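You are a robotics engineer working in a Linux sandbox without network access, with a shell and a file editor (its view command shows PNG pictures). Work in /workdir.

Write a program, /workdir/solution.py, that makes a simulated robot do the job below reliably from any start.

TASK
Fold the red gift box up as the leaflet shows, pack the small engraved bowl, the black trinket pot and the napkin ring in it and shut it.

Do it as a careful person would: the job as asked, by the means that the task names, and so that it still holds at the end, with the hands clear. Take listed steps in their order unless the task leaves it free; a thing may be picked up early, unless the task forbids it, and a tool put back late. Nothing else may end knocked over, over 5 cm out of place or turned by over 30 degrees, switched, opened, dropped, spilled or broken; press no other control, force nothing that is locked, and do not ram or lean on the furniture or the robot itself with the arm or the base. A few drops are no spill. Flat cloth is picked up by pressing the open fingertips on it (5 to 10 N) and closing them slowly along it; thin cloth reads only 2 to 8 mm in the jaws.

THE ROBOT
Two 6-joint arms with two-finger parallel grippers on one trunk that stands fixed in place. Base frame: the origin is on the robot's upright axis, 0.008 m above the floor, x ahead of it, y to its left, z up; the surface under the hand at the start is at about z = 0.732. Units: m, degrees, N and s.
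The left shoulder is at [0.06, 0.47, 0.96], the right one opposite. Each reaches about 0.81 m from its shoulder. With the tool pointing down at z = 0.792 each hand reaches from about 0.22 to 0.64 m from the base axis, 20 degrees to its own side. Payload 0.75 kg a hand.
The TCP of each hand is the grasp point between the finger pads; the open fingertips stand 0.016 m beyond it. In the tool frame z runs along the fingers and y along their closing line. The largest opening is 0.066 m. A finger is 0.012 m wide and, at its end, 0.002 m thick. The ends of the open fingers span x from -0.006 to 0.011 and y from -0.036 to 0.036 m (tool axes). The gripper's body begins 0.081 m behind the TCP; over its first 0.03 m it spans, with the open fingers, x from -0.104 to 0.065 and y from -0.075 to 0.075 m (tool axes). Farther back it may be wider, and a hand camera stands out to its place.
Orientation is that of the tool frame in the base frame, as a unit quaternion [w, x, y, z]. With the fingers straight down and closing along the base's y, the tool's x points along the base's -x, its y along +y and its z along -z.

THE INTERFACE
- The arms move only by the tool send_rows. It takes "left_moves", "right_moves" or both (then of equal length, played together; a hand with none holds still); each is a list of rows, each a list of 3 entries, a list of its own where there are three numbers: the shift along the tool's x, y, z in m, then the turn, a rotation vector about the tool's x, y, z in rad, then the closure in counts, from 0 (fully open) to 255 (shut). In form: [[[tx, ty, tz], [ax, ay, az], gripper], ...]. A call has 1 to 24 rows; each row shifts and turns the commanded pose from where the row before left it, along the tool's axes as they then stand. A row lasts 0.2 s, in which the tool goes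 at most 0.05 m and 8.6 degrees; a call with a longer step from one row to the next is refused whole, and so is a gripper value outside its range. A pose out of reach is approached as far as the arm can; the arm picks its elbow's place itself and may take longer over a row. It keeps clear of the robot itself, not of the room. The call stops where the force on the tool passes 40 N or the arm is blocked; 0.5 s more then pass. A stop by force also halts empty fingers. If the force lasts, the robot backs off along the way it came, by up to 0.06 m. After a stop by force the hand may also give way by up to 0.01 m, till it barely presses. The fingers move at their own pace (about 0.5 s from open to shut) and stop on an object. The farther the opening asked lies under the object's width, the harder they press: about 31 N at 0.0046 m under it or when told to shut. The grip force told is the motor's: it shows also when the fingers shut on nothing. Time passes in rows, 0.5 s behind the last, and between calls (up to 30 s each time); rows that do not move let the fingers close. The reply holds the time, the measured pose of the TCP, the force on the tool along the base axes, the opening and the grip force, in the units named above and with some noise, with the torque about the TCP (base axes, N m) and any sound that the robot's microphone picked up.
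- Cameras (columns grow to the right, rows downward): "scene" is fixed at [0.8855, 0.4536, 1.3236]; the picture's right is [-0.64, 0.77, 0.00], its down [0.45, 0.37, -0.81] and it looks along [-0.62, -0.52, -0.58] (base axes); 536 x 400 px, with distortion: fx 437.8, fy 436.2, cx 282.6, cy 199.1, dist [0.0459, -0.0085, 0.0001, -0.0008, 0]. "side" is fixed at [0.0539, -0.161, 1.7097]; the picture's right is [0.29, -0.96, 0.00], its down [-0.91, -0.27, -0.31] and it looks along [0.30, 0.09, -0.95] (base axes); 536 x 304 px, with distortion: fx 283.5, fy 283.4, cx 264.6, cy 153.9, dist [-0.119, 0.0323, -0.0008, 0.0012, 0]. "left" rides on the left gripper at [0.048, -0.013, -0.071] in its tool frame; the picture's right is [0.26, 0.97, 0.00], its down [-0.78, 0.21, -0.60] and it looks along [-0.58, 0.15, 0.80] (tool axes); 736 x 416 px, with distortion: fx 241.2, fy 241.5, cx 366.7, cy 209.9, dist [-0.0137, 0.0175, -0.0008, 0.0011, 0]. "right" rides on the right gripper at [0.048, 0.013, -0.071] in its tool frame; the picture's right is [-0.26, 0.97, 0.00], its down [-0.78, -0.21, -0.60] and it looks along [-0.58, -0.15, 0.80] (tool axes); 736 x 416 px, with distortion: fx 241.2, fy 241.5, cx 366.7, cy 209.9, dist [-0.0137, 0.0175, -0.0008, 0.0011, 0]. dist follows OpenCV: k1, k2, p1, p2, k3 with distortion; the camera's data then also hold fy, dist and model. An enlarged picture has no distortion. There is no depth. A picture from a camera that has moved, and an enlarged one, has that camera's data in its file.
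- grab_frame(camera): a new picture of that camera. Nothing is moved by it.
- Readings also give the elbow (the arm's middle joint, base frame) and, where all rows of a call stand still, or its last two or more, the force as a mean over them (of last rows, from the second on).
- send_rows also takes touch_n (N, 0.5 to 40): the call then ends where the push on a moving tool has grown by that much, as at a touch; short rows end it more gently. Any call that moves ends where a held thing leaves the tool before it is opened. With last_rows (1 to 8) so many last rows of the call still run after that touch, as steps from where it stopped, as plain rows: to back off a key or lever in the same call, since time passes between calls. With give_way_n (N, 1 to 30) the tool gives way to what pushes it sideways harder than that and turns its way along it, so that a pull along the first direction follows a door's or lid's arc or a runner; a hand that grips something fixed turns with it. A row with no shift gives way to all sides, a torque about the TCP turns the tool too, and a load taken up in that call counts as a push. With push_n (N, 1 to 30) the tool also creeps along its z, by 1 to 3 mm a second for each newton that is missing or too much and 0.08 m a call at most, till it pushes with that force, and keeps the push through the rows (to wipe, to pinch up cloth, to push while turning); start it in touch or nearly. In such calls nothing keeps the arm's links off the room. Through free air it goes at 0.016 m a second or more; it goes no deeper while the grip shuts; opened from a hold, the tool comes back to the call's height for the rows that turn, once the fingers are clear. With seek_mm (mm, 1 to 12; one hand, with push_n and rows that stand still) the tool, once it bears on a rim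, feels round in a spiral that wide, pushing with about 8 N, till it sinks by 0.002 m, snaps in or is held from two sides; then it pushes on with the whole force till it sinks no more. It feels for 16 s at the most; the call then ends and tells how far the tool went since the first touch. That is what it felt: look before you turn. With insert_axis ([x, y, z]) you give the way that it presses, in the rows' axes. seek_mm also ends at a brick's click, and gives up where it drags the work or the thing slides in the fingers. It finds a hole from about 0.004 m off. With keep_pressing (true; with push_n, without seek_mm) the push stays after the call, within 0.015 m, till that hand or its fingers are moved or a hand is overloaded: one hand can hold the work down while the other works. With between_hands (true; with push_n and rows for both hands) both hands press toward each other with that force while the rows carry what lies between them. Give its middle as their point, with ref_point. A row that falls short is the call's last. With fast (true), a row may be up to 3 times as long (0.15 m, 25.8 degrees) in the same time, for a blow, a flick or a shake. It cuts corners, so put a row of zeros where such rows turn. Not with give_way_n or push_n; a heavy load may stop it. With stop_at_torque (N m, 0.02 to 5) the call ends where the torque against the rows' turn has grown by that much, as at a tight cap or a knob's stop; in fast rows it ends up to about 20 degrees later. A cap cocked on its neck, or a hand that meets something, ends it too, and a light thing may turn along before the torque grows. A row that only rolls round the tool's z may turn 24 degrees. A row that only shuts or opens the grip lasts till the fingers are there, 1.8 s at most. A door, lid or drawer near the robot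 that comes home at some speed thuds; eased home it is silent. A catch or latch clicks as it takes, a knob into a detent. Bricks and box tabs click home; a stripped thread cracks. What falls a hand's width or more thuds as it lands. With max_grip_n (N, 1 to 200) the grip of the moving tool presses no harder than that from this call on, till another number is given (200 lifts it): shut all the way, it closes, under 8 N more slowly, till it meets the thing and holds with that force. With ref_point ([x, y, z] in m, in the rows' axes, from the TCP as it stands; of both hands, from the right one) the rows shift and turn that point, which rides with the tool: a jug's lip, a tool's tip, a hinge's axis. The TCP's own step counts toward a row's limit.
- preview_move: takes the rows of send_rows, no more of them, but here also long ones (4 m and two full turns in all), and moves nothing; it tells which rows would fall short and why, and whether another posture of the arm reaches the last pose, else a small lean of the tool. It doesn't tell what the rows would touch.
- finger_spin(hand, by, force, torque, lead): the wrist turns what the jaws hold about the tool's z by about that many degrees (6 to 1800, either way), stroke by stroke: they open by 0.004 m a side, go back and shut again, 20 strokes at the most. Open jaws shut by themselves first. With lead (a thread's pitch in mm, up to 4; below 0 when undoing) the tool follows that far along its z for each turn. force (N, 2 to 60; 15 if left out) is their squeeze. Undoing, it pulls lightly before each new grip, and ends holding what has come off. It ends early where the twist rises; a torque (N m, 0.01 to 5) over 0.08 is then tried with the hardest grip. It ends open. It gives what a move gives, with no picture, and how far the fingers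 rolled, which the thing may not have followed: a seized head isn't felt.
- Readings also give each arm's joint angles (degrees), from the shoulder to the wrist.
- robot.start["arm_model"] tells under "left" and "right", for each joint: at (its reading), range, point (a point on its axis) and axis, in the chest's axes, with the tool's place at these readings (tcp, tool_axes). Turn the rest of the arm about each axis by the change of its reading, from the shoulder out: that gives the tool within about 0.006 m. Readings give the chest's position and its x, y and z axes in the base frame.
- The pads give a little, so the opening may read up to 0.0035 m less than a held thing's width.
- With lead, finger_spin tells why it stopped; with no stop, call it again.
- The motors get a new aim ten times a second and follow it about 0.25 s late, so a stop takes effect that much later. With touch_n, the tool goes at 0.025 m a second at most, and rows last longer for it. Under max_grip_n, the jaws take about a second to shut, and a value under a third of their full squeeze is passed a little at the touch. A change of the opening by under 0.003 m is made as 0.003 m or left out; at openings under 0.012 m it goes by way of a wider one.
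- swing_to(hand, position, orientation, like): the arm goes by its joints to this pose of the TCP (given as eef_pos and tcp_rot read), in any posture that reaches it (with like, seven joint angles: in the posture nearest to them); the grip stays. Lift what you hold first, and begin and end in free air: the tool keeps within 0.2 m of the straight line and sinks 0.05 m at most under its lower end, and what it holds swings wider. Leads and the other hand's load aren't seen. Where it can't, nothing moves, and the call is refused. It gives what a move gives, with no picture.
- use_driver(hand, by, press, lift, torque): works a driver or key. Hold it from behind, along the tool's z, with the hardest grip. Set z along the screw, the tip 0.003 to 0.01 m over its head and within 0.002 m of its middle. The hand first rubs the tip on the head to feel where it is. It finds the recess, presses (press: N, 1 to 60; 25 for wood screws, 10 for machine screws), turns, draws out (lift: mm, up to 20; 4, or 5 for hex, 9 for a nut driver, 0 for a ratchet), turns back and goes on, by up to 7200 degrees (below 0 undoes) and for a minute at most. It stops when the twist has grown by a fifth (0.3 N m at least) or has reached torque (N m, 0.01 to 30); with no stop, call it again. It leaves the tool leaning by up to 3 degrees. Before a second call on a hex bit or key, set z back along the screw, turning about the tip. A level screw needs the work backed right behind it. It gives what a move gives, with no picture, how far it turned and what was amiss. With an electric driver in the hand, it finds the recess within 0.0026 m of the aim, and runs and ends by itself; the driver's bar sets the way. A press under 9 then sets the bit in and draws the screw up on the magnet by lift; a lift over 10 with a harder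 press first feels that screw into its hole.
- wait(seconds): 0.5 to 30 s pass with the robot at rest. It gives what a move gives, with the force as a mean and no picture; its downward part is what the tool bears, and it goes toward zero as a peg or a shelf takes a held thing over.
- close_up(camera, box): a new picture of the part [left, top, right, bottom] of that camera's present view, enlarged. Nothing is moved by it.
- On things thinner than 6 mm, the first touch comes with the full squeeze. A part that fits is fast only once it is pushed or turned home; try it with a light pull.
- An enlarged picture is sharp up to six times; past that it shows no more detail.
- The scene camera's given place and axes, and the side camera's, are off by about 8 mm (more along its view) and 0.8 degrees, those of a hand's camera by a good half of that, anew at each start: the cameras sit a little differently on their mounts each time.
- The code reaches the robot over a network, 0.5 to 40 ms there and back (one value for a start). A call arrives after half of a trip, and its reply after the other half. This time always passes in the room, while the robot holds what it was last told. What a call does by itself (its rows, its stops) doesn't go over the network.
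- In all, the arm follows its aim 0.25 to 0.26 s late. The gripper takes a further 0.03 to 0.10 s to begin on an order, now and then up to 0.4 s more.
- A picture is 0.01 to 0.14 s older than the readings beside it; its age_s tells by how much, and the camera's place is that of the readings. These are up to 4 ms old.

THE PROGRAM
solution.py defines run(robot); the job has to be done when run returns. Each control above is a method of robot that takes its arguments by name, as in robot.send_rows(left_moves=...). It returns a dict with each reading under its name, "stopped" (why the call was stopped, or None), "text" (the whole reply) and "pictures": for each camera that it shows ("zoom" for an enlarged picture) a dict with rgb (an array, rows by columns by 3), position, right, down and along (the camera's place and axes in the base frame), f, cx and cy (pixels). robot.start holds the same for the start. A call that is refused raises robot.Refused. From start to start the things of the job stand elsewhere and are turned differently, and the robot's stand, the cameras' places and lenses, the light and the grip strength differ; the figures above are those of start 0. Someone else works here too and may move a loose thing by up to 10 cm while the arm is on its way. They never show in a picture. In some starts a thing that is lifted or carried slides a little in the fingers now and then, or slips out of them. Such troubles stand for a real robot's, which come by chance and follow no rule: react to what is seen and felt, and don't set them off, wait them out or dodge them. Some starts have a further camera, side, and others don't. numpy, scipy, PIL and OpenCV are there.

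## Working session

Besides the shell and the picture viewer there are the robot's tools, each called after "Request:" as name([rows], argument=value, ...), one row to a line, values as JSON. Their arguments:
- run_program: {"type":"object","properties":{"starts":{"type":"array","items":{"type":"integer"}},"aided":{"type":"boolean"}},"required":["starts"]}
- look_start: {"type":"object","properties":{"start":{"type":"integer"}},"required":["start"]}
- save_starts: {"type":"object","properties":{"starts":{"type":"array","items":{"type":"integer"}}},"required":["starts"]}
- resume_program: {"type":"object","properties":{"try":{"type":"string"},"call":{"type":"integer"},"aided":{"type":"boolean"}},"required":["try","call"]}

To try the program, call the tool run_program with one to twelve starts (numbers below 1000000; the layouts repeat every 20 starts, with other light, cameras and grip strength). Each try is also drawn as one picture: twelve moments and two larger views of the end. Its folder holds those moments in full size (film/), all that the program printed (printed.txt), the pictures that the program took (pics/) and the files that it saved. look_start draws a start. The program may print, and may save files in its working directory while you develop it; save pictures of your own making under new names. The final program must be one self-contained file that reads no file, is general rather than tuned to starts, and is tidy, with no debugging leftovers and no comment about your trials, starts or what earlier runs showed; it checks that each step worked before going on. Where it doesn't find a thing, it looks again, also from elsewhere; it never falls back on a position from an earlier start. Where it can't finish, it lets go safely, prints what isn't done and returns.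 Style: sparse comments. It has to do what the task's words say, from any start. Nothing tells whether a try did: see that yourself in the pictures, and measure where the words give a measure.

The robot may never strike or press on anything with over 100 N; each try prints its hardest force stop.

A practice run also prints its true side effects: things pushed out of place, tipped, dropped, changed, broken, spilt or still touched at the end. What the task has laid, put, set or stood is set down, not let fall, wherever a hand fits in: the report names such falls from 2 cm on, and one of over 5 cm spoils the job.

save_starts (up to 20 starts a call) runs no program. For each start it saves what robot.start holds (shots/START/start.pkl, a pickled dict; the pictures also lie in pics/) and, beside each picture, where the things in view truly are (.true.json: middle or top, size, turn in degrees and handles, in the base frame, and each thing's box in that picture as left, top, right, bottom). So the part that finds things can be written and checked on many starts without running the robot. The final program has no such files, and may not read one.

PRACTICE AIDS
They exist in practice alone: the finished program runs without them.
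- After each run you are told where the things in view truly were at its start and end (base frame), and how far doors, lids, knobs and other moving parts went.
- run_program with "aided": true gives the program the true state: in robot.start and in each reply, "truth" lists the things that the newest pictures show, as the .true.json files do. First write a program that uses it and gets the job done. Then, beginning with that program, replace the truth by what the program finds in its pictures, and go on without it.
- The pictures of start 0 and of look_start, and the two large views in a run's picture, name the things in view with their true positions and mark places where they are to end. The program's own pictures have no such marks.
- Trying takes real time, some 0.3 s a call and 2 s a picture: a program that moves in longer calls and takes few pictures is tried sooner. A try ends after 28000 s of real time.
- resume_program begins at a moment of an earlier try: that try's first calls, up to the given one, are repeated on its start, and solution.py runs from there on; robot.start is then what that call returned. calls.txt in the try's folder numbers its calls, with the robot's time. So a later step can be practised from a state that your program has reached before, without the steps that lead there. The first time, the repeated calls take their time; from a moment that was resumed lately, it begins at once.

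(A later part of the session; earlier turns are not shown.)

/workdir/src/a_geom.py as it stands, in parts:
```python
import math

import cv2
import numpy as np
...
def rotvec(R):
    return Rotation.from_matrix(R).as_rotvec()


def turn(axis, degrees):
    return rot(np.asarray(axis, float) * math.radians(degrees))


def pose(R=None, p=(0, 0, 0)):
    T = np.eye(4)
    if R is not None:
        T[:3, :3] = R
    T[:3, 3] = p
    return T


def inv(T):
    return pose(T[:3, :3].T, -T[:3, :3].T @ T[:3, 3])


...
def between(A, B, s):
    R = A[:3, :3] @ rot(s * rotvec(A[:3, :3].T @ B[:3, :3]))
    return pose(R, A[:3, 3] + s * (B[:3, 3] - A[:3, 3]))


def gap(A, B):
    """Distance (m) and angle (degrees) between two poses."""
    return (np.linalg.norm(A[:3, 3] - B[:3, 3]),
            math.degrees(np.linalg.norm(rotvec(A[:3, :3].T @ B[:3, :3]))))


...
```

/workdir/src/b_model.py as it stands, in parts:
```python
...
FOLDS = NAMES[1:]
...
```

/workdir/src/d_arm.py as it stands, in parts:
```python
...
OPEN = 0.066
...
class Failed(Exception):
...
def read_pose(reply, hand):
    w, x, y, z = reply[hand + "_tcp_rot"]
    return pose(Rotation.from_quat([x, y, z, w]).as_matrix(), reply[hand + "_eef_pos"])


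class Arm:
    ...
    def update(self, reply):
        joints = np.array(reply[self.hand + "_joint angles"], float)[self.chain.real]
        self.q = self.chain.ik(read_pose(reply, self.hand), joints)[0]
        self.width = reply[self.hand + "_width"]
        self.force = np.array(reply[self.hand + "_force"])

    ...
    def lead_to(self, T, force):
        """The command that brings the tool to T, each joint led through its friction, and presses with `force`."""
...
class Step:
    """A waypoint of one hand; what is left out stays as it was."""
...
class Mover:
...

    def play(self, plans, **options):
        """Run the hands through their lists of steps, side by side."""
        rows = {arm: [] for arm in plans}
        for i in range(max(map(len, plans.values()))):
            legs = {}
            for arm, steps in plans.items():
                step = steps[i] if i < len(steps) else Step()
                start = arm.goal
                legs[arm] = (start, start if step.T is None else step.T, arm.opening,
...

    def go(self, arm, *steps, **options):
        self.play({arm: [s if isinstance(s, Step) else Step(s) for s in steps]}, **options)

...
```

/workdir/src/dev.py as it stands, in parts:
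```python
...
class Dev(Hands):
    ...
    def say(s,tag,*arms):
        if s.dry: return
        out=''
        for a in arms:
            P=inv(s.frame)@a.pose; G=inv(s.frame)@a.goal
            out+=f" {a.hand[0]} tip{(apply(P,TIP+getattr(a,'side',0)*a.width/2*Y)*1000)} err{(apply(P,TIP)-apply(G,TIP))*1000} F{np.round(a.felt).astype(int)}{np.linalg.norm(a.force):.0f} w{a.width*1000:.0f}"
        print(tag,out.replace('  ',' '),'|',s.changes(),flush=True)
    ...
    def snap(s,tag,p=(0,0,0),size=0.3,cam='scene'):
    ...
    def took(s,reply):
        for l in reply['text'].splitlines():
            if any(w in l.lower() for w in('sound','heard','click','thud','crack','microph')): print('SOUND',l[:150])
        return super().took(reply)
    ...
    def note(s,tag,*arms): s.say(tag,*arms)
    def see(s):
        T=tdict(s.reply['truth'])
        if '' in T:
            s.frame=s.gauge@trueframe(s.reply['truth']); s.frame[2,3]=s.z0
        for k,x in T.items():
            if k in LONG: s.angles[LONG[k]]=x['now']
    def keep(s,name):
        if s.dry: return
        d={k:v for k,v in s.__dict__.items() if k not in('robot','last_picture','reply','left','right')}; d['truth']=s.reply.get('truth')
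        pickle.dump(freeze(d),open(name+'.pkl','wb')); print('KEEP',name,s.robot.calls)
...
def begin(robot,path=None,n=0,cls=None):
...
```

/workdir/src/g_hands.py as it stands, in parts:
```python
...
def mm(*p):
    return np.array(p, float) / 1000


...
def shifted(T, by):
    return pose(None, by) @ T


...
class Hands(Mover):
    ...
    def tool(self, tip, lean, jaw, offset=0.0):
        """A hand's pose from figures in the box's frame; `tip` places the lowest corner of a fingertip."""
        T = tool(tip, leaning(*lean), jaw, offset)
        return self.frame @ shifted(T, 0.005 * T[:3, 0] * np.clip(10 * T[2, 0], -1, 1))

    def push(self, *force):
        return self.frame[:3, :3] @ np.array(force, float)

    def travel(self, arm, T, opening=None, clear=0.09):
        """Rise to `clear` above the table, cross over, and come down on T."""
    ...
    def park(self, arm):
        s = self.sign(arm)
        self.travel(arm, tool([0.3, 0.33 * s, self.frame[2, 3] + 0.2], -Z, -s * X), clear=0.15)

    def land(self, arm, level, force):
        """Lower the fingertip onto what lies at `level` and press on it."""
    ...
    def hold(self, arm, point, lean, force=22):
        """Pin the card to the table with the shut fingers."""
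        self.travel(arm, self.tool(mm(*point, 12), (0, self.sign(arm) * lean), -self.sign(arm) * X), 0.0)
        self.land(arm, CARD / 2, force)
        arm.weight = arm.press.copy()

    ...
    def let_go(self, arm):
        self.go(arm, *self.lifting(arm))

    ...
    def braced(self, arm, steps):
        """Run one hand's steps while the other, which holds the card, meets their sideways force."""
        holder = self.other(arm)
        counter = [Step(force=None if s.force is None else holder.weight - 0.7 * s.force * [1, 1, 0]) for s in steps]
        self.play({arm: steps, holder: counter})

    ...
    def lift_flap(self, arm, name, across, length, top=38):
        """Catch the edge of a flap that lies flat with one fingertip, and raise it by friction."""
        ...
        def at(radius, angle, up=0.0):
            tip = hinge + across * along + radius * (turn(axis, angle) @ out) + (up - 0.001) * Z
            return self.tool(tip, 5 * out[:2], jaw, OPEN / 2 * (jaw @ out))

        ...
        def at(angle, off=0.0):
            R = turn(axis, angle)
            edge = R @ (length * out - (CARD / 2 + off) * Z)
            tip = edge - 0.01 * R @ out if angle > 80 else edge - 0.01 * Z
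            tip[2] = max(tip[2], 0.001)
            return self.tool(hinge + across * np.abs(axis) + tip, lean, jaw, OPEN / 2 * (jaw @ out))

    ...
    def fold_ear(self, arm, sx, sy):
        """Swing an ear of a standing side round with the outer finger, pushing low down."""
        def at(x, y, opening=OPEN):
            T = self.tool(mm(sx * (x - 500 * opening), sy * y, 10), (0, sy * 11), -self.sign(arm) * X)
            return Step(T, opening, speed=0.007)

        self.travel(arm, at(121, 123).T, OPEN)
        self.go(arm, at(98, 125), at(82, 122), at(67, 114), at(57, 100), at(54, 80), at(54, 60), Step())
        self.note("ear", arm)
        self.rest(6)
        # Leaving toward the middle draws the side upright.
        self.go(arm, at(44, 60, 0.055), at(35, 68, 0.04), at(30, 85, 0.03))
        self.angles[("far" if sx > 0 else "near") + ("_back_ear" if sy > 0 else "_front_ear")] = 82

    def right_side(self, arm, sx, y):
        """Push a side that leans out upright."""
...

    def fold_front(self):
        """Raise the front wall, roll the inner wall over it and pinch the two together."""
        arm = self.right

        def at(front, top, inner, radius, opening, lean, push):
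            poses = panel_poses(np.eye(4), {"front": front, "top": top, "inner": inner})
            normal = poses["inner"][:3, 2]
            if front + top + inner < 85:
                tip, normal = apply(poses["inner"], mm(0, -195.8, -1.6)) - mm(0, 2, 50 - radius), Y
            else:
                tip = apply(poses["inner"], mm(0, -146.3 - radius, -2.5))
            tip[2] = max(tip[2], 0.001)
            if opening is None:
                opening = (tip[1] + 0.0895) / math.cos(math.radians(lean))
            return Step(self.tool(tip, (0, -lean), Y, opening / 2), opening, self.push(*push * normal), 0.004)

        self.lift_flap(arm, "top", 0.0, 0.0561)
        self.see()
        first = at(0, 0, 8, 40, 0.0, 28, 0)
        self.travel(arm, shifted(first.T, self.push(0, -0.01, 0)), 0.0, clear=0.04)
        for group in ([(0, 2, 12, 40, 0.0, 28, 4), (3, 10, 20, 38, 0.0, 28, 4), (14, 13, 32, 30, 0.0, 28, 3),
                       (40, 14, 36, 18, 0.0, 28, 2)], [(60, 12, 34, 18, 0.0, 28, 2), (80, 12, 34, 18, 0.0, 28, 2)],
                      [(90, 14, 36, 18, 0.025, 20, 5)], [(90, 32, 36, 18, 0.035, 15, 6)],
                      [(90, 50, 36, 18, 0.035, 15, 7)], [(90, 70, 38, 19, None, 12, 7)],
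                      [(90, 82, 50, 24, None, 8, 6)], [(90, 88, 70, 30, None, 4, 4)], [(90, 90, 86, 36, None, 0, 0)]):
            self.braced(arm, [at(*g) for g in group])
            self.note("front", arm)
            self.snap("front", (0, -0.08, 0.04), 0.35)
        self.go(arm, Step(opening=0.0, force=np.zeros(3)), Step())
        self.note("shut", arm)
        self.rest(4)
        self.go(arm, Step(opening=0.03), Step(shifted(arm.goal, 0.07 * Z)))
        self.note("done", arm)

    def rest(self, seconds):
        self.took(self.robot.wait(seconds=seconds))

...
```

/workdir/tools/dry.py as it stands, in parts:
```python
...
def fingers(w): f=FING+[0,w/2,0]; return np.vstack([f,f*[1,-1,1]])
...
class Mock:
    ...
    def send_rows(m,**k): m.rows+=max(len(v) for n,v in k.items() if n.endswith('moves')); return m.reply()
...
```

Request:
resume_program(try="047_start11", call=164, aided=true)

```text
start 11: the program ran to its end; ended at 482 s after 39 calls; force stops 0; side effects: none; picture: runs/048_start11/film.png
truly, at the start (base frame, m): red gift box middle [0.422, 0.003, 0.742], turned -14.0 degrees; small engraved bowl middle [0.322, -0.313, 0.752], turned -149.0 degrees; red gift box inside top [0.422, 0.005, 0.744], turned -14.0 degrees; black trinket pot middle [0.232, -0.185, 0.752], turned -84.0 degrees; napkin ring middle [0.5, -0.292, 0.753], turned -84.0 degrees; red gift box left side middle [0.303, 0.034, 0.742], turned to 0.0 degrees (shut 90.0, open 0.0); red gift box left front ear middle [0.275, -0.075, 0.742], turned to -0.0 degrees (shut 90.0, open 0.0); red gift box inner wall middle [0.379, -0.164, 0.742], turned to -0.0 degrees (shut 90.0, open 0.0); red gift box left back ear middle [0.331, 0.143, 0.742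], turned to 0.0 degrees (shut 90.0, open 0.0); red gift box front wall middle [0.394, -0.106, 0.742], turned to -0.0 degrees (shut 90.0, open 0.0); red gift box wall top middle [0.387, -0.135, 0.742], turned to -0.0 degrees (shut 90.0, open 0.0); red gift box back wall middle [0.45, 0.113, 0.742], turned to -0.0 degrees (shut 90.0, open 0.0); red gift box left lid wing middle [0.368, 0.249, 0.742], turned to 0.0 degrees (shut 90.0, open 0.0); red gift box right front ear middle [0.513, -0.136, 0.742], turned to -0.0 degrees (shut 90.0, open 0.0); red gift box right side middle [0.541, -0.027, 0.742], turned to 0.0 degrees (shut 90.0, open 0.0); red gift box lid middle [0.477, 0.218, 0.742], turned to 0.0 degrees (shut 90.0, open 0.0)
truly, at the end (base frame, m): red gift box middle [0.339, 0.058, 0.742], turned -6.0 degrees; small engraved bowl middle [0.322, -0.313, 0.752], turned -149.0 degrees; red gift box inside top [0.339, 0.06, 0.744], turned -6.0 degrees; black trinket pot middle [0.232, -0.185, 0.752], turned -84.0 degrees; napkin ring middle [0.5, -0.292, 0.753], turned -84.0 degrees; red gift box left lid wing middle [0.251, 0.294, 0.742], turned to 0.0 degrees (shut 90.0, open 0.0); red gift box lid middle [0.362, 0.278, 0.742], turned to -0.0 degrees (shut 90.0, open 0.0); red gift box lid flap middle [0.373, 0.381, 0.742], turned to 0.0 degrees (shut 90.0, open 0.0); red gift box left back ear middle [0.278, 0.154, 0.772], turned to 78.9 degrees (shut 90.0, open 0.0); red gift box back wall middle [0.351, 0.171, 0.742], turned to 0.0 degrees (shut 90.0, open 0.0); red gift box right lid wing middle [0.475, 0.27, 0.742], turned to 0.0 degrees (shut 90.0, open 0.0); red gift box right back ear middle [0.418, 0.138, 0.771], turned to 81.6 degrees (shut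 90.0, open 0.0); red gift box inner wall middle [0.327, -0.054, 0.814], turned to 50.2 degrees (shut 90.0, open 0.0); red gift box wall top middle [0.326, -0.062, 0.787], turned to 10.1 degrees (shut 90.0, open 0.0); red gift box left side middle [0.24, 0.069, 0.769], turned to 84.3 degrees (shut 90.0, open 0.0); red gift box front wall middle [0.328, -0.044, 0.763], turned to 51.4 degrees (shut 90.0, open 0.0)
truly, parts that move: red gift box left side turns from 90 (shut) to 0 (open) degrees: 0 at the start, 0 to 92 on the way, 84.3 at the end; red gift box left front ear turns from 90 (shut) to 0 (open) degrees: -0 at the start, -0 to 102.4 on the way, 82.8 at the end; red gift box inner wall turns from 90 (shut) to 0 (open) degrees: -0 at the start, -0 to 85.6 on the way, 50.2 at the end; red gift box left back ear turns from 90 (shut) to 0 (open) degrees: 0 at the start, 0 to 79 on the way, 78.9 at the end; red gift box front wall turns from 90 (shut) to 0 (open) degrees: -0 at the start, -0 to 91.5 on the way, 51.4 at the end; red gift box wall top turns from 90 (shut) to 0 (open) degrees: -0 at the start, -0 to 24.1 on the way, 10.1 at the end; red gift box back wall turns from 90 (shut) to 0 (open) degrees: -0 at the start, -0 to -0 on the way, 0 at the end; red gift box left lid wing turns from 90 (shut) to 0 (open) degrees: 0 at the start, 0 to 0 on the way, 0 at the end
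hold  l tip[-0.3 36.3 3.7] err[-0.3 0.7 -0.2] F[ 2 -5 -26]25 w0 | box[339,57,742]y-6t0 fBE=82 fFE=66 fS=85 nBE=79 nFE=82 nS=87
edge  r tip[  1.9 -133.1  4.8] err[ 1. -3.1 1.2] F[ 2 11 -16]35 w66 | 
11,1/9; edge  r tip[  1.6 -133.   4.8] err[ 0.9 -3.  1.2] F[ 2  8 -12]23 w66 | 
59/-1 5,-0/6; 59/7 4,-1/6; 59/13 6,0/7; 60/20 6,-0/7; 58/30 5,-0/7; 58/43 5,-0/9; lifted  r tip[  1.2 -116.2  45.6] err[ 0.8 -3.2 0.4] F[0 4 3]16 w66 | I=33 T=16
front  r tip[  1.9 -136.  57.7] err[ 1.9 -2.3 0.2] F[ 1  8 -23]9 w0 | F=19 I=71 T=17 fFE=67 fS=84
front  r tip[ 1.9 -88.8 76.2] err[ 1.9 -1.9 1.1] F[ 2  8 -19]8 w0 | F=55 I=73 T=15 fFE=80 fS=78 nFE=84 nS=85
front  r tip[ 1.9 -73.6 74.5] err[ 1.9 -1.1 1.2] F[ 0  4 -10]8 w26 | F=63 I=77 fFE=82 nFE=85 nS=84
front  r tip[ 1.7 -69.4 68.3] err[ 1.5 -2.2 0.3] F[ 0  2 -10]12 w35 | F=64 I=85 fFE=83
front  r tip[ 1.8 -65.3 69.1] err[ 1.7 -1.9 7.8] F[ 2  6 -18]22 w36 | F=68 I=86 T=16 fFE=87 nFE=86
front  r tip[ 1.8 -63.6 66.9] err[ 1.8 -1.5 14.9] F[ 2  3 -16]24 w27 | F=77 I=85 fFE=100 fS=79 nFE=87
front  r tip[ 1.9 -56.9 65.9] err[ 1.9 3.2 25.6] F[ 3  2 -19]28 w30 | F=80 I=86 fFE=105 fS=80 nFE=88
front  r tip[ 1.8 -57.  63.3] err[ 1.8 9.9 36.2] F[ 2 -1 -12]29 w22 | F=87 fFE=116 fS=84 nFE=89
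front  r tip[ 1.8 -59.2 60.7] err[ 1.8 15.4 42.7] F[ 3  1 -15]33 w15 | F=92 I=84 T=18 fFE=123 fS=87 nFE=102
shut  r tip[ 2.7 -68.2 57.7] err[ 2.7 14. 40.3] F[ 3  1 -14]31 w0 | I=81 T=22 fFE=122 fS=88
done  r tip[ 1.3 -67.7 90.2] err[ 1.2 -0.5 2.7] F[0 0 5]4 w30 | F=57 I=54 T=10 fFE=84 fS=85 nFE=84
KEEP e 202
end  | F=51 I=50 box[339,58,742]y-6t0
```

```bash
cd /workdir && python3 - <<'E'
p='src/g_hands.py'; t=open(p).read()
t=t.replace("at(54, 80), at(54, 60), Step())","at(54, 80), at(55, 62), at(61, 53), Step())")
t=t.replace("at(44, 60, 0.055), at(35, 68, 0.04)","at(46, 54, 0.055), at(35, 66, 0.04)")
a=t.index("        for group in ([(0, 2, 12"); b=t.index("            self.braced(arm, [at(*g)")
t=t[:a]+'''        for group in ([(0, 2, 12, 39, 0.0, 28, 4), (4, 10, 20, 39, 0.0, 28, 4), (16, 12, 28, 39, 0.0, 28, 3),
                       (45, 12, 30, 39, 0.0, 28, 2)], [(65, 12, 30, 39, 0.0, 28, 2), (86, 12, 30, 39, 0.0, 28, 2)],
                      [(90, 11, 30, 28, 0.0, 28, 2), (90, 11, 30, 17, 0.0, 28, 3)],
                      [(90, 20, 34, 17, 0.025, 20, 6)], [(90, 36, 34, 18, 0.04, 15, 7)],
                      [(90, 54, 34, 19, 0.04, 15, 7)], [(90, 72, 38, 20, 0.035, 12, 7)],
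                      [(90, 82, 50, 24, None, 8, 6)], [(90, 88, 70, 30, None, 4, 4)], [(90, 90, 86, 36, None, 0, 0)]):
'''+t[b:]
open(p,'w').write(t)
E
cat > src/x.py <<'E'
from dev import *  # BUILD-DROP
def run(robot):
    s=begin(robot,'047*/d',164); L,R=s.left,s.right; L.side=0
    if s.dry: s.frame=pose(turn(Z,-7),[.34,.06,s.z0]); s.angles.update({k:84 for k in FOLDS if 'side' in k or 'ear' in k}); s.hold(L,(0,40),28)
    s.phase='ear'
    for sx in (1,-1): s.fold_ear(R,sx,-1); s.say('done')
    s.right_side(R,-1,-62); s.right_side(R,1,-62); s.see(); s.say('re'); s.keep('d')
    s.phase='front'; R.side=1
    s.fold_front(); s.park(R); s.let_go(L); s.park(L); s.see(); s.keep('e'); s.say('end'); s.snap('end',size=.4)
E
./b [11] | grep -v 'fing=.$'
```

```text
11 ear fold_ear travel : lfing=2 rplate=14
11 ear fold_ear  : rplate=18 hands=21
11 ear right_side travel : lfing=2 rplate=23
11 ear right_side  : rplate=25
11 front fold_front  : hands=27
11 rows 398
```

Request:
resume_program(try="047_start11", call=164, aided=true)

```text
start 11: the program ran to its end; ended at 536 s after 57 calls; force stops 0; side effects: none; picture: runs/049_start11/film.png
truly, at the start (base frame, m): red gift box middle [0.422, 0.003, 0.742], turned -14.0 degrees; small engraved bowl middle [0.322, -0.313, 0.752], turned -149.0 degrees; red gift box inside top [0.422, 0.005, 0.744], turned -14.0 degrees; black trinket pot middle [0.232, -0.185, 0.752], turned -84.0 degrees; napkin ring middle [0.5, -0.292, 0.753], turned -84.0 degrees; red gift box left side middle [0.303, 0.034, 0.742], turned to 0.0 degrees (shut 90.0, open 0.0); red gift box left front ear middle [0.275, -0.075, 0.742], turned to -0.0 degrees (shut 90.0, open 0.0); red gift box inner wall middle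 [0.379, -0.164, 0.742], turned to -0.0 degrees (shut 90.0, open 0.0); red gift box left back ear middle [0.331, 0.143, 0.742], turned to 0.0 degrees (shut 90.0, open 0.0); red gift box front wall middle [0.394, -0.106, 0.742], turned to -0.0 degrees (shut 90.0, open 0.0); red gift box wall top middle [0.387, -0.135, 0.742], turned to -0.0 degrees (shut 90.0, open 0.0); red gift box back wall middle [0.45, 0.113, 0.742], turned to -0.0 degrees (shut 90.0, open 0.0); red gift box left lid wing middle [0.368, 0.249, 0.742], turned to 0.0 degrees (shut 90.0, open 0.0); red gift box right front ear middle [0.513, -0.136, 0.742], turned to -0.0 degrees (shut 90.0, open 0.0); red gift box right side middle [0.541, -0.027, 0.742], turned to 0.0 degrees (shut 90.0, open 0.0); red gift box lid middle [0.477, 0.218, 0.742], turned to 0.0 degrees (shut 90.0, open 0.0)
truly, at the end (base frame, m): red gift box middle [0.339, 0.06, 0.742], turned -6.0 degrees; small engraved bowl middle [0.322, -0.313, 0.752], turned -149.0 degrees; red gift box inside top [0.339, 0.061, 0.744], turned -6.0 degrees; black trinket pot middle [0.232, -0.185, 0.752], turned -84.0 degrees; napkin ring middle [0.5, -0.292, 0.753], turned -84.0 degrees; red gift box left lid wing middle [0.25, 0.295, 0.742], turned to 0.0 degrees (shut 90.0, open 0.0); red gift box lid middle [0.362, 0.28, 0.742], turned to -0.0 degrees (shut 90.0, open 0.0); red gift box lid flap middle [0.372, 0.383, 0.742], turned to 0.0 degrees (shut 90.0, open 0.0); red gift box left back ear middle [0.279, 0.155, 0.77], turned to 78.9 degrees (shut 90.0, open 0.0); red gift box back wall middle [0.35, 0.172, 0.742], turned to -0.0 degrees (shut 90.0, open 0.0); red gift box right lid wing middle [0.474, 0.271, 0.742], turned to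 0.0 degrees (shut 90.0, open 0.0); red gift box right back ear middle [0.417, 0.139, 0.771], turned to 81.6 degrees (shut 90.0, open 0.0); red gift box wall top middle [0.326, -0.06, 0.788], turned to 29.5 degrees (shut 90.0, open 0.0); red gift box left side middle [0.241, 0.07, 0.769], turned to 87.1 degrees (shut 90.0, open 0.0); red gift box inner wall middle [0.329, -0.037, 0.802], turned to 72.0 degrees (shut 90.0, open 0.0); red gift box front wall middle [0.328, -0.043, 0.763], turned to 51.9 degrees (shut 90.0, open 0.0)
truly, parts that move: red gift box left side turns from 90 (shut) to 0 (open) degrees: 0 at the start, 0 to 91.9 on the way, 87.1 at the end; red gift box left front ear turns from 90 (shut) to 0 (open) degrees: -0 at the start, -0 to 149.8 on the way, 88.7 at the end; red gift box inner wall turns from 90 (shut) to 0 (open) degrees: -0 at the start, -0 to 125.5 on the way, 72 at the end; red gift box left back ear turns from 90 (shut) to 0 (open) degrees: 0 at the start, 0 to 78.9 on the way, 78.9 at the end; red gift box front wall turns from 90 (shut) to 0 (open) degrees: -0 at the start, -0 to 90.5 on the way, 51.9 at the end; red gift box wall top turns from 90 (shut) to 0 (open) degrees: -0 at the start, -0.7 to 58.2 on the way, 29.5 at the end; red gift box back wall turns from 90 (shut) to 0 (open) degrees: -0 at the start, -0 to -0 on the way, -0 at the end; red gift box left lid wing turns from 90 (shut) to 0 (open) degrees: 0 at the start, 0 to 0 on the way, 0 at the end
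ear  r tip[ 28.8 -49.7 10.6] err[ 0.8 -1.6 -0.4] F[ 0 -1 2]9 w66 | box[339,57,742]y-6t0 fBE=82 fFE=150 fS=79 nBE=79 nFE=82 nS=87
done  | fFE=87 fS=78
ear  r tip[-27.1 -49.8 11.4] err[ 0.9 -1.7 0.4] F[-1 -2 4]7 w66 | fFE=86 fS=77 nFE=150 nS=81
done  | nFE=89
re  | fS=85 nS=87
KEEP d 180
edge  r tip[  1.2 -133.3  5.2] err[ 0.5 -3.3 1.5] F[ 2 9 -9]33 w66 | 
9,1/9; edge  r tip[  1.2 -133.1  4.8] err[ 0.5 -3.2 1.2] F[ 2 8 -8]26 w66 | 
59/-1 4,-1/6; 59/6 3,-1/7; 59/11 4,-1/8; 59/19 5,-0/10; 58/26 5,-0/11; 57/45 9,1/12; lifted  r tip[  2.4 -114.6  46.4] err[ 1.7 -1.7 1.2] F[ 2 6 -2]20 w66 | I=39 T=12
front  r tip[  0.7 -131.8  83.7] err[0.7 0.5 1.8] F[ 0 3 -6]5 w0 | F=46 I=35 T=9
front  r tip[ 0.4 -67.6 90.8] err[ 0.4 -0.3 -1.1] F[ 1  3 -12]8 w0 | F=89 I=32 T=7 fFE=89 nFE=90
front  r tip[ 1.2 -73.5 76.8] err[1.2 2.5 2.7] F[ 1 2 -7]7 w0 | F=90 I=34 T=9 fFE=90
front  r tip[ 1.2 -68.5 75. ] err[1.2 3.1 3.2] F[ -1  1 -10]10 w26 | I=41 T=13 fFE=91 nFE=91
front  r tip[ 1. -63.7 68.7] err[0.9 2.8 1.4] F[ 0  1 -13]8 w40 | I=54 T=18 nFE=92
front  r tip[ 1.1 -63.3 57.9] err[ 1. -1.2 -2.3] F[ 1  2 -13]8 w40 | F=89 I=82 fFE=90 nFE=90
front  r tip[ 1. -67.7 46.2] err[ 1. -7.3 -4.3] F[-1 -3 -3]9 w35 | F=88 I=112 T=17 fFE=89 nFE=89
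front  r tip[ 0.5 -65.8 39.3] err[ 0.5 -5.5 -0.4] F[ 1 -1 -7]9 w30 | F=90 I=122 fFE=90 nFE=90
front  r tip[ 0.9 -66.5 34.1] err[0.9 0.1 7.5] F[ 0 -2 -4]9 w23 | I=125 T=20 fS=86
front  r tip[ 0.7 -71.5 31.6] err[ 0.7 2.4 14. ] F[ 2 1 -4]23 w17 | I=126 T=33 fS=87
shut  r tip[ 1.1 -75.3 30.4] err[ 1.1 0.6 12.9] F[ 2 3 -5]26 w13 | I=124 T=44 box[339,58,742]y-6t0
done  r tip[ 0.1 -66.3 88.5] err[0.2 0.9 1. ] F[ 0 -1 5]4 w30 | F=52 I=72 T=30 box[340,58,742]y-6t0 fFE=89 fS=85 nFE=89
KEEP e 220
end  | box[339,60,742]y-6t0
```

```bash
cd /workdir && python3 - <<'E'
p='src/g_hands.py'; t=open(p).read()
a=t.index('    def fold_front'); b=t.index('    def rest(')
new='''    def fold_front(self):
        """Raise the front wall, roll the inner wall over it and pinch the two together."""
        arm = self.right

        def at(y, z, opening=0, lean=28, push=0, down=0):
            T = self.tool(mm(0, y, z), (0, -lean), Y, opening / 2000)
            return Step(T, opening / 1000, self.push(0, push, -down), 0.004)

        self.lift_flap(arm, "top", 0.0, 0.0561)
        self.see()
        self.travel(arm, at(-208, 1).T, 0.0, clear=0.04)
        for group in ([at(-196, 1, push=4), at(-188, 20, push=4), at(-173, 46, push=3), at(-133, 82, push=2),
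                       at(-101, 92, push=2), at(-78, 93, push=1)], [at(-84, 80, push=1), at(-90, 67, push=2)],
                      [at(-82, 67, push=8)], [at(-75, 66, 20, 20, 8)], [at(-68, 63, 35, 15, 6, 2)],
                      [at(-62, 56, 40, 12, 4, 4)], [at(-57, 45, 36, 8, 2, 5)], [at(-58, 33, 32, 6, 0, 5)],
                      [at(-66, 22, 23, 6, 0, 5)], [at(-74, 17, 15, 6, 0, 5)]):
            self.braced(arm, group)
            self.note("front", arm)
        self.go(arm, at(-83, 15, 0, 6, 0, 5), Step())
        self.note("shut", arm)
        self.snap("front", (0, -0.08, 0.04), 0.35)
        self.go(arm, at(-83, 15, 0, -6, 0, 5), Step())
        self.note("roll", arm)
        self.rest(3)
        self.note("rest", arm)
        self.go(arm, Step(opening=0.03, force=np.zeros(3)), Step(shifted(arm.goal, 0.07 * Z)))
        self.note("done", arm)

'''
open(p,'w').write(t[:a]+new+t[b:])
E
cat > src/x.py <<'E'
from dev import *  # BUILD-DROP
def run(robot):
    s=begin(robot,'049*/d',180); L,R=s.left,s.right; L.side=0
    if s.dry: s.frame=pose(turn(Z,-7),[.34,.06,s.z0]); s.angles.update({k:84 for k in FOLDS if 'side' in k or 'ear' in k}); s.hold(L,(0,40),28)
    s.phase='front'; R.side=1
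    s.fold_front(); s.park(R); s.let_go(L); s.park(L); s.see(); s.keep('e'); s.say('end'); s.snap('end',size=.4)
E
./b [11] | grep -v 'fing=.$'
```

```text
11 front fold_front  : hands=17
11 rows 244
```

Request:
resume_program(try="049_start11", call=180, aided=true)

```text
start 11: the program ran to its end; ended at 536 s after 32 calls; force stops 0; side effects: none; picture: runs/050_start11/film.png
truly, at the start (base frame, m): red gift box middle [0.422, 0.003, 0.742], turned -14.0 degrees; small engraved bowl middle [0.322, -0.313, 0.752], turned -149.0 degrees; red gift box inside top [0.422, 0.005, 0.744], turned -14.0 degrees; black trinket pot middle [0.232, -0.185, 0.752], turned -84.0 degrees; napkin ring middle [0.5, -0.292, 0.753], turned -84.0 degrees; red gift box left side middle [0.303, 0.034, 0.742], turned to 0.0 degrees (shut 90.0, open 0.0); red gift box left front ear middle [0.275, -0.075, 0.742], turned to -0.0 degrees (shut 90.0, open 0.0); red gift box inner wall middle [0.379, -0.164, 0.742], turned to -0.0 degrees (shut 90.0, open 0.0); red gift box left back ear middle [0.331, 0.143, 0.742], turned to 0.0 degrees (shut 90.0, open 0.0); red gift box front wall middle [0.394, -0.106, 0.742], turned to -0.0 degrees (shut 90.0, open 0.0); red gift box wall top middle [0.387, -0.135, 0.742], turned to -0.0 degrees (shut 90.0, open 0.0); red gift box back wall middle [0.45, 0.113, 0.742], turned to -0.0 degrees (shut 90.0, open 0.0); red gift box left lid wing middle [0.368, 0.249, 0.742], turned to 0.0 degrees (shut 90.0, open 0.0); red gift box right front ear middle [0.513, -0.136, 0.742], turned to -0.0 degrees (shut 90.0, open 0.0); red gift box right side middle [0.541, -0.027, 0.742], turned to 0.0 degrees (shut 90.0, open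 0.0); red gift box lid middle [0.477, 0.218, 0.742], turned to 0.0 degrees (shut 90.0, open 0.0)
truly, at the end (base frame, m): red gift box middle [0.338, 0.059, 0.742], turned -6.0 degrees; small engraved bowl middle [0.322, -0.313, 0.752], turned -149.0 degrees; red gift box inside top [0.339, 0.061, 0.744], turned -6.0 degrees; black trinket pot middle [0.232, -0.185, 0.752], turned -84.0 degrees; napkin ring middle [0.5, -0.292, 0.753], turned -84.0 degrees; red gift box left lid wing middle [0.25, 0.294, 0.742], turned to 0.0 degrees (shut 90.0, open 0.0); red gift box lid middle [0.362, 0.279, 0.742], turned to 0.0 degrees (shut 90.0, open 0.0); red gift box lid flap middle [0.372, 0.382, 0.742], turned to 0.0 degrees (shut 90.0, open 0.0); red gift box left back ear middle [0.279, 0.155, 0.77], turned to 78.9 degrees (shut 90.0, open 0.0); red gift box back wall middle [0.35, 0.172, 0.742], turned to -0.0 degrees (shut 90.0, open 0.0); red gift box right lid wing middle [0.474, 0.271, 0.742], turned to 0.0 degrees (shut 90.0, open 0.0); red gift box right back ear middle [0.417, 0.139, 0.771], turned to 81.6 degrees (shut 90.0, open 0.0); red gift box wall top middle [0.326, -0.06, 0.787], turned to 32.5 degrees (shut 90.0, open 0.0); red gift box left side middle [0.241, 0.069, 0.769], turned to 87.1 degrees (shut 90.0, open 0.0); red gift box inner wall middle [0.328, -0.037, 0.802], turned to 69.6 degrees (shut 90.0, open 0.0); red gift box front wall middle [0.328, -0.043, 0.763], turned to 51.7 degrees (shut 90.0, open 0.0)
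truly, parts that move: red gift box left side turns from 90 (shut) to 0 (open) degrees: 0 at the start, 0 to 91.9 on the way, 87.1 at the end; red gift box left front ear turns from 90 (shut) to 0 (open) degrees: -0 at the start, -0 to 149.8 on the way, 88.7 at the end; red gift box inner wall turns from 90 (shut) to 0 (open) degrees: -0 at the start, -0 to 123.4 on the way, 69.6 at the end; red gift box left back ear turns from 90 (shut) to 0 (open) degrees: 0 at the start, 0 to 78.9 on the way, 78.9 at the end; red gift box front wall turns from 90 (shut) to 0 (open) degrees: -0 at the start, -0 to 91 on the way, 51.7 at the end; red gift box wall top turns from 90 (shut) to 0 (open) degrees: -0 at the start, -0.5 to 60 on the way, 32.5 at the end; red gift box back wall turns from 90 (shut) to 0 (open) degrees: -0 at the start, -0 to -0 on the way, -0 at the end; red gift box left lid wing turns from 90 (shut) to 0 (open) degrees: 0 at the start, 0 to 0 on the way, 0 at the end
edge  r tip[  1.6 -133.1  5.1] err[ 0.8 -3.2 1.4] F[ 1 9 -9]36 w66 | box[339,57,742]y-6t0 fBE=82 fFE=86 fS=85 nBE=79 nFE=89 nS=87
9,0/9; edge  r tip[  1.2 -133.1  5. ] err[ 0.6 -3.2 1.3] F[ 2 7 -7]26 w66 | 
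59/-1 4,-0/6; 59/5 3,-1/7; 59/10 5,-0/9; 59/19 5,-0/10; 58/27 5,-0/11; 57/42 6,0/12; lifted  r tip[  1.8 -116.2  44.8] err[ 1.4 -3.4 -0.4] F[1 4 7]20 w66 | I=35 T=13
front  r tip[ 1.6 -79.9 94.1] err[ 1.6 -1.9 1.1] F[ 1  6 -11]8 w0 | F=82 I=29 T=8 box[339,58,742]y-6t0 fFE=88
front  r tip[ 1.8 -88.4 72.3] err[1.8 1.6 5.3] F[ 4  9 -15]5 w0 | F=86 I=25 T=5 fFE=89
front  r tip[ 2.3 -79.4 71.4] err[2.3 2.6 4.4] F[ 1  9 -14]13 w0 | F=91 I=28 T=10 fFE=95 fS=84 nFE=98
front  r tip[ 3.1 -68.2 75.6] err[3. 7.3 9.4] F[ 1  6 -16]12 w19 | I=37 T=14 fFE=98 nFE=103
front  r tip[ 3.3 -60.2 73.2] err[3.1 8.1 9.5] F[-1 1 -9]10 w35 | I=43 T=21 nFE=105
front  r tip[ 3.2 -56.3 63.8] err[3. 5.5 7. ] F[-1 -2 -6]8 w41 | I=53 T=30 fFE=93 nFE=97
front  r tip[ 2.7 -57.2 46.6] err[2.5 0.2 1.4] F[-1 -1 -3]8 w35 | F=90 I=88 T=31 fFE=92 nFE=90
front  r tip[ -0.1 -59.7 32.5] err[-0.1 -2. -0.5] F[-1 -2 2]8 w33 | F=89 I=110 T=30 box[339,57,742]y-6t0 fFE=90 fS=85
front  r tip[ 0.2 -65.4 28.6] err[0.2 0.3 6.4] F[ 1 0 -9]14 w24 | F=90 I=116 T=36 box[339,58,742]y-6t0 fFE=91 fS=86
front  r tip[ 0.3 -73.  24.7] err[0.3 0.5 7.5] F[ 0 -2 0]3 w16 | I=122 T=43 fFE=90 fS=87
shut  r tip[ 0.2 -79.1 23.2] err[ 0.2 -0.7 7.6] F[ 1 0 -3]8 w9 | F=91 I=123 T=54 box[339,57,742]y-6t0
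roll  r tip[ 0.6 -80.1 21.1] err[ 0.6 -1.5 6.6] F[0 0 7]20 w9 | F=90 I=120 T=60 box[339,58,742]y-6t0 fS=88 nS=88
rest  r tip[ 0.6 -80.1 21.1] err[ 0.6 -1.5 6.6] F[0 0 7]20 w9 | 
done  r tip[ -1.2 -68.9 85.8] err[-1.3 -0.9 2.3] F[ 0 0 13]3 w30 | F=52 I=70 T=32 fFE=89 fS=85 nFE=89 nS=87
KEEP e 211
end  | box[338,59,742]y-6t0
```

```bash
cd /workdir && python3 - <<'E'
p='src/g_hands.py'; t=open(p).read()
a=t.index('    def fold_front'); b=t.index('    def rest(')
new='''    def fold_front(self):
        """Raise the front wall, roll the inner wall over it and pinch the two together."""
        arm = self.right

        def at(y, z, opening=0, lean=28, push=0, down=0):
            T = self.tool(mm(53, y, z), ((28 - lean) / 3, -lean), Y, opening / 2000)
            return Step(T, opening / 1000, self.push(0, push, -down), 0.004)

        self.lift_flap(arm, "top", 0.053, 0.059)
        self.see()
        self.travel(arm, at(-211, 1).T, 0.0, clear=0.04)
        for group in ([at(-199, 1, push=4), at(-190, 21, push=4), at(-175, 48, push=3), at(-133, 84, push=2),
                       at(-101, 93, push=2), at(-74, 93, push=1)], [at(-80, 76, push=1)],
                      [at(-68, 73, 25, 20, 3)], [at(-58, 66, 40, 15, 3, 2)],
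                      [at(-52, 54, 45, 12, 2, 4)], [at(-53, 40, 40, 8, 1, 4)], [at(-58, 29, 32, 6, 0, 4)],
                      [at(-66, 21, 23, 6, 0, 4)], [at(-74, 17, 15, 4, 0, 4)]):
            self.braced(arm, group)
            self.note("front", arm)
        self.go(arm, at(-83, 17, 0, 0), Step())
        self.note("shut", arm)
        self.let_go(self.left)
        self.see()
        self.keep("e")
        self.travel(self.left, self.tool(mm(-62, -76, 68), (-8, 25), -X), 0.0)
        self.land(self.left, 0.056, 20)
        self.note("press", self.left)
        self.go(arm, Step(), Step(), max_grip_n=10)
        self.note("light", self.left, arm)
        self.snap("front", (0, -0.08, 0.04), 0.35)
        self.go(self.left, Step(force=-28 * Z), Step())
        self.note("more", self.left)
        self.let_go(self.left)
        self.go(arm, Step(opening=0.03, force=np.zeros(3)), Step(), max_grip_n=200)
        self.note("done", arm)
        self.park(self.left)

'''
open(p,'w').write(t[:a]+new+t[b:])
E
cat > src/x.py <<'E'
from dev import *  # BUILD-DROP
def run(robot):
    s=begin(robot,'049*/d',180); L,R=s.left,s.right; L.side=0
    if s.dry: s.frame=pose(turn(Z,-7),[.34,.06,s.z0]); s.angles.update({k:84 for k in FOLDS if 'side' in k or 'ear' in k}); s.hold(L,(0,40),28)
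    s.phase='front'; R.side=1
    s.go(R,Step(shifted(R.goal,.05*Z))); s.travel(R,s.tool(mm(53,-190,90),(0,-10),X)); s.let_go(L); s.hold(L,(35,20),20)
    s.fold_front(); s.park(R); s.see(); s.keep('f'); s.say('end'); s.snap('end',size=.4)
E
./b [11] | grep -v 'fing=.$'
```

```text
11 front fold_front travel : lfing=2 rfing=1 hands=22
11 front fold_front  : hands=2
11 front run park : rreach=14
11 rows 320
```

```bash
cd /workdir && sed -i 's/s.hold(L,(35,20),20)/s.hold(L,(5,55),28)/' src/x.py && sed -i 's/        self.keep("e")/        self.keep("e"); self.phase="press"/' src/g_hands.py && ./b [11] | grep -v 'fing=.$'
```

```text
11 press fold_front  : hands=23
11 press run park : rreach=19
11 rows 321
```

Request:
resume_program(try="049_start11", call=180, aided=true)

```text
start 11: the program crashed; ended at 524 s after 27 calls; force stops 0; side effects: bx box is still touched; bx box front is still touched; bx box inner is still touched; picture: runs/051_start11/film.png
truly, at the start (base frame, m): red gift box middle [0.422, 0.003, 0.742], turned -14.0 degrees; small engraved bowl middle [0.322, -0.313, 0.752], turned -149.0 degrees; red gift box inside top [0.422, 0.005, 0.744], turned -14.0 degrees; black trinket pot middle [0.232, -0.185, 0.752], turned -84.0 degrees; napkin ring middle [0.5, -0.292, 0.753], turned -84.0 degrees; red gift box left side middle [0.303, 0.034, 0.742], turned to 0.0 degrees (shut 90.0, open 0.0); red gift box left front ear middle [0.275, -0.075, 0.742], turned to -0.0 degrees (shut 90.0, open 0.0); red gift box inner wall middle [0.379, -0.164, 0.742], turned to -0.0 degrees (shut 90.0, open 0.0); red gift box left back ear middle [0.331, 0.143, 0.742], turned to 0.0 degrees (shut 90.0, open 0.0); red gift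 box front wall middle [0.394, -0.106, 0.742], turned to -0.0 degrees (shut 90.0, open 0.0); red gift box wall top middle [0.387, -0.135, 0.742], turned to -0.0 degrees (shut 90.0, open 0.0); red gift box back wall middle [0.45, 0.113, 0.742], turned to -0.0 degrees (shut 90.0, open 0.0); red gift box left lid wing middle [0.368, 0.249, 0.742], turned to 0.0 degrees (shut 90.0, open 0.0); red gift box right front ear middle [0.513, -0.136, 0.742], turned to -0.0 degrees (shut 90.0, open 0.0); red gift box right side middle [0.541, -0.027, 0.742], turned to 0.0 degrees (shut 90.0, open 0.0); red gift box lid middle [0.477, 0.218, 0.742], turned to 0.0 degrees (shut 90.0, open 0.0)
truly, at the end (base frame, m): red gift box middle [0.34, 0.059, 0.742], turned -5.0 degrees; small engraved bowl middle [0.322, -0.313, 0.752], turned -149.0 degrees; red gift box inside top [0.341, 0.06, 0.744], turned -5.0 degrees; black trinket pot middle [0.232, -0.185, 0.752], turned -84.0 degrees; napkin ring middle [0.5, -0.292, 0.753], turned -84.0 degrees; red gift box right front ear middle [0.4, -0.03, 0.769], turned to 89.8 degrees (shut 90.0, open 0.0); red gift box back wall middle [0.35, 0.171, 0.742], turned to 0.0 degrees (shut 90.0, open 0.0); red gift box inner wall middle [0.334, -0.012, 0.771], turned to 61.1 degrees (shut 90.0, open 0.0); red gift box front wall middle [0.333, -0.028, 0.769], turned to 89.0 degrees (shut 90.0, open 0.0); red gift box wall top middle [0.333, -0.025, 0.795], turned to 96.9 degrees (shut 90.0, open 0.0); red gift box right back ear middle [0.415, 0.14, 0.769], turned to 81.6 degrees (shut 90.0, open 0.0); red gift box left back ear middle [0.281, 0.153, 0.769], turned to 78.9 degrees (shut 90.0, open 0.0); red gift box right side middle [0.437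, 0.05, 0.769], turned to 90.0 degrees (shut 90.0, open 0.0); red gift box left front ear middle [0.266, -0.018, 0.769], turned to 89.7 degrees (shut 90.0, open 0.0); red gift box left side middle [0.244, 0.067, 0.769], turned to 90.0 degrees (shut 90.0, open 0.0); red gift box lid middle [0.36, 0.279, 0.742], turned to -0.0 degrees (shut 90.0, open 0.0)
truly, parts that move: red gift box left side turns from 90 (shut) to 0 (open) degrees: 0 at the start, 0 to 90 on the way, 90 at the end; red gift box left front ear turns from 90 (shut) to 0 (open) degrees: -0 at the start, -0 to 97.5 on the way, 89.7 at the end; red gift box inner wall turns from 90 (shut) to 0 (open) degrees: -0 at the start, -0 to 61.1 on the way, 61.1 at the end; red gift box left back ear turns from 90 (shut) to 0 (open) degrees: 0 at the start, 0 to 78.9 on the way, 78.9 at the end; red gift box front wall turns from 90 (shut) to 0 (open) degrees: -0 at the start, -0 to 90.8 on the way, 89 at the end; red gift box wall top turns from 90 (shut) to 0 (open) degrees: -0 at the start, -0.5 to 96.9 on the way, 96.9 at the end; red gift box back wall turns from 90 (shut) to 0 (open) degrees: -0 at the start, -0 to -0 on the way, 0 at the end; red gift box left lid wing turns from 90 (shut) to 0 (open) degrees: 0 at the start, 0 to 0 on the way, 0 at the end
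edge  r tip[ 55.6 -135.   5.6] err[ 1.8 -2.1 1.7] F[ 1  9 -11]29 w66 | box[338,58,742]y-6t0 fBE=82 fFE=86 fS=85 nBE=79 nFE=89 nS=87
9,0/9; edge  r tip[ 55.7 -134.8  5.3] err[ 1.9 -1.9 1.5] F[ 0 6 -3]23 w66 | 
61/0 5,-0/6; 61/6 4,-1/6; 61/12 4,-1/8; 60/21 6,-1/10; 60/29 5,-1/10; 59/38 4,-1/12; 58/45 9,0/14; lifted  r tip[ 60.1 -114.9  47. ] err[ 6.5 -4.3 -4.1] F[ 1 6 -6]27 w66 | I=38 T=10 box[340,59,742]y-5t0
front  r tip[ 55.4 -76.2 93.6] err[ 2.4 -2.2 0.6] F[ 0  5 -10]9 w0 | F=83 I=30 T=8 fFE=89
front  r tip[ 56. -79.2 79.8] err[3. 0.8 3.8] F[ 2 5 -8]5 w0 | F=88 I=29 T=6
front  r tip[ 56.4 -68.4 76.6] err[ 5.6 -0.  3.4] F[ -2  2 -10]12 w24 | F=91 I=37 T=13 fFE=92 nFE=93
front  r tip[ 56.2 -57.8 70.4] err[6.7 0.6 3.9] F[-3 3 -9]11 w39 | I=42 T=28 fFE=94 fS=84 nFE=97
front  r tip[ 55.9 -52.5 57. ] err[ 7.3 -0.7 2.3] F[ -2  3 -15]9 w46 | I=43 T=51 nFE=98
front  r tip[ 54.8 -53.6 42.5] err[ 6.6 -0.6 1.7] F[ -3  0 -12]8 w40 | F=90 I=50 T=69 fS=87 nFE=93 nS=88
front  r tip[ 51.1 -58.2 31.2] err[ 3. -0.3 1.4] F[-1 0 -9]10 w32 | F=88 I=52 T=86 fFE=89 fS=89 nFE=89 nS=89
Traceback (most recent call last):
  File "solution.py", line 1005, in run
    s.fold_front(); s.park(R); s.see(); s.keep('f'); s.say('end'); s.snap('end',size=.4)
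    ~~~~~~~~~~~~^^
  File "solution.py", line 835, in fold_front
    self.braced(arm, group)
    ~~~~~~~~~~~^^^^^^^^^^^^
  File "solution.py", line 713, in braced
    self.play({arm: steps, holder: counter})
    ~~~~~~~~~^^^^^^^^^^^^^^^^^^^^^^^^^^^^^^^
  File "solution.py", line 384, in play
    raise Failed(reply["stopped"] or reply["text"])
<run_path>.Failed: stopped in row 3 (right hand): the held thing left the tool; the commanded pose is now the measured one
```

```bash
cd /workdir && python3 - <<'E'
p='src/d_arm.py'; t=open(p).read()
a=t.index('    def play(self'); b=t.index('    def go(self')
new='''    def play(self, plans, sliding=False, **options):
        """Run the hands through their lists of steps, side by side; `sliding` lets card pass between the fingers."""
        track = []
        for i in range(max(map(len, plans.values()))):
            legs = {}
            for arm, steps in plans.items():
                step = steps[i] if i < len(steps) else Step()
                start = arm.goal
                legs[arm] = (start, start if step.T is None else step.T, arm.opening,
                             arm.opening if step.opening is None else step.opening, arm.press,
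                             arm.press if step.force is None else np.asarray(step.force, float), step.speed)
            count = max(max(1, math.ceil(gap(a, b)[0] / speed), math.ceil(gap(a, b)[1] / min(7, 500 * speed)))
                        for a, b, *_, speed in legs.values())
            for s in np.arange(1, count + 1) / count:
                track.append({})
                for arm, (a, b, open0, open1, press0, press1, _) in legs.items():
                    arm.opening, arm.press = open0 + s * (open1 - open0), press0 + s * (press1 - press0)
                    track[-1][arm] = arm.lead_to(between(a, b, s), arm.press), arm.opening
        while track:
            track = self.send(track, options)
            stop = self.reply["stopped"]
            if stop and not (sliding and "left the tool" in stop) or "out of reach" in self.reply["text"]:
                raise Failed(stop or "a pose was out of reach")

    def send(self, track, options):
        """Send as much of a track of commands as one call takes, and return the part that didn't run."""
        rows, done, counts = {arm: [] for arm in track[0]}, 0, []
        while done < len(track) and len(counts) < 24:
            counts.append(done)
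            ways = [gap(arm.command, T) for arm, (T, _) in track[done].items()]
            parts = max(math.ceil(max(distance / 0.049, angle / 8.4, 1e-9)) for distance, angle in ways)
            for arm, (T, opening) in track[done].items():
                there = between(arm.command, T, 1 / parts)
                row, arm.command = inv(arm.command) @ there, there
                rows[arm].append([row[:3, 3].tolist(), rotvec(row[:3, :3]).tolist(), round(255 * (1 - opening / OPEN))])
            done += parts == 1
        reply = self.took(self.robot.send_rows(**{arm.hand + "_moves": r for arm, r in rows.items()}, **options))
        if reply["stopped"]:
            for arm in rows:
                arm.command = read_pose(reply, arm.hand)
            row = re.search(r"row (\\d+)", reply["stopped"])
            done = counts[int(row[1]) - 1] + 1 if row else done
        return track[done:]

'''
open(p,'w').write(t[:a]+new+t[b:])
p='src/a_geom.py'; t=open(p).read(); open(p,'w').write(t.replace("import math\n","import math\nimport re\n"))
p='src/g_hands.py'; t=open(p).read()
t=t.replace("self.play({arm: steps, holder: counter})","self.play({arm: steps, holder: counter}, sliding=True)")
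t=t.replace('''        self.go(arm, at(-83, 17, 0, 0), Step())
        self.note("shut", arm)
''','''        self.go(arm, at(-83, 17, 0, 0), Step(), sliding=True)
        self.note("shut", arm)
        if self.clicks:
            self.go(arm, Step(opening=0.03, force=np.zeros(3)), Step(), sliding=True)
            self.note("done", arm)
            self.let_go(self.left)
            self.park(self.left)
            return
''')
open(p,'w').write(t)
p='src/dev.py'; t=open(p).read()
t=t.replace("print('SOUND',l[:150])","print('SOUND',l[:150]); s.clicks+=1\n        if reply['stopped']: print('STOP',reply['text'][:1500],list(reply))").replace("    n=0\n","    n=0\n    clicks=0\n",1)
open(p,'w').write(t)
E
cat >> src/x.py <<'E'
    if not s.dry:
        s.say('park',L,R)
        print(s.robot.preview_move(right_moves=[[[0,0,0.01],[0,0,0],0]])['text'][:600])
E
./b [11] | grep -v 'fing=.$'
```

```text
11 press fold_front  : hands=23
11 press run park : rreach=19
11 rows 321
```

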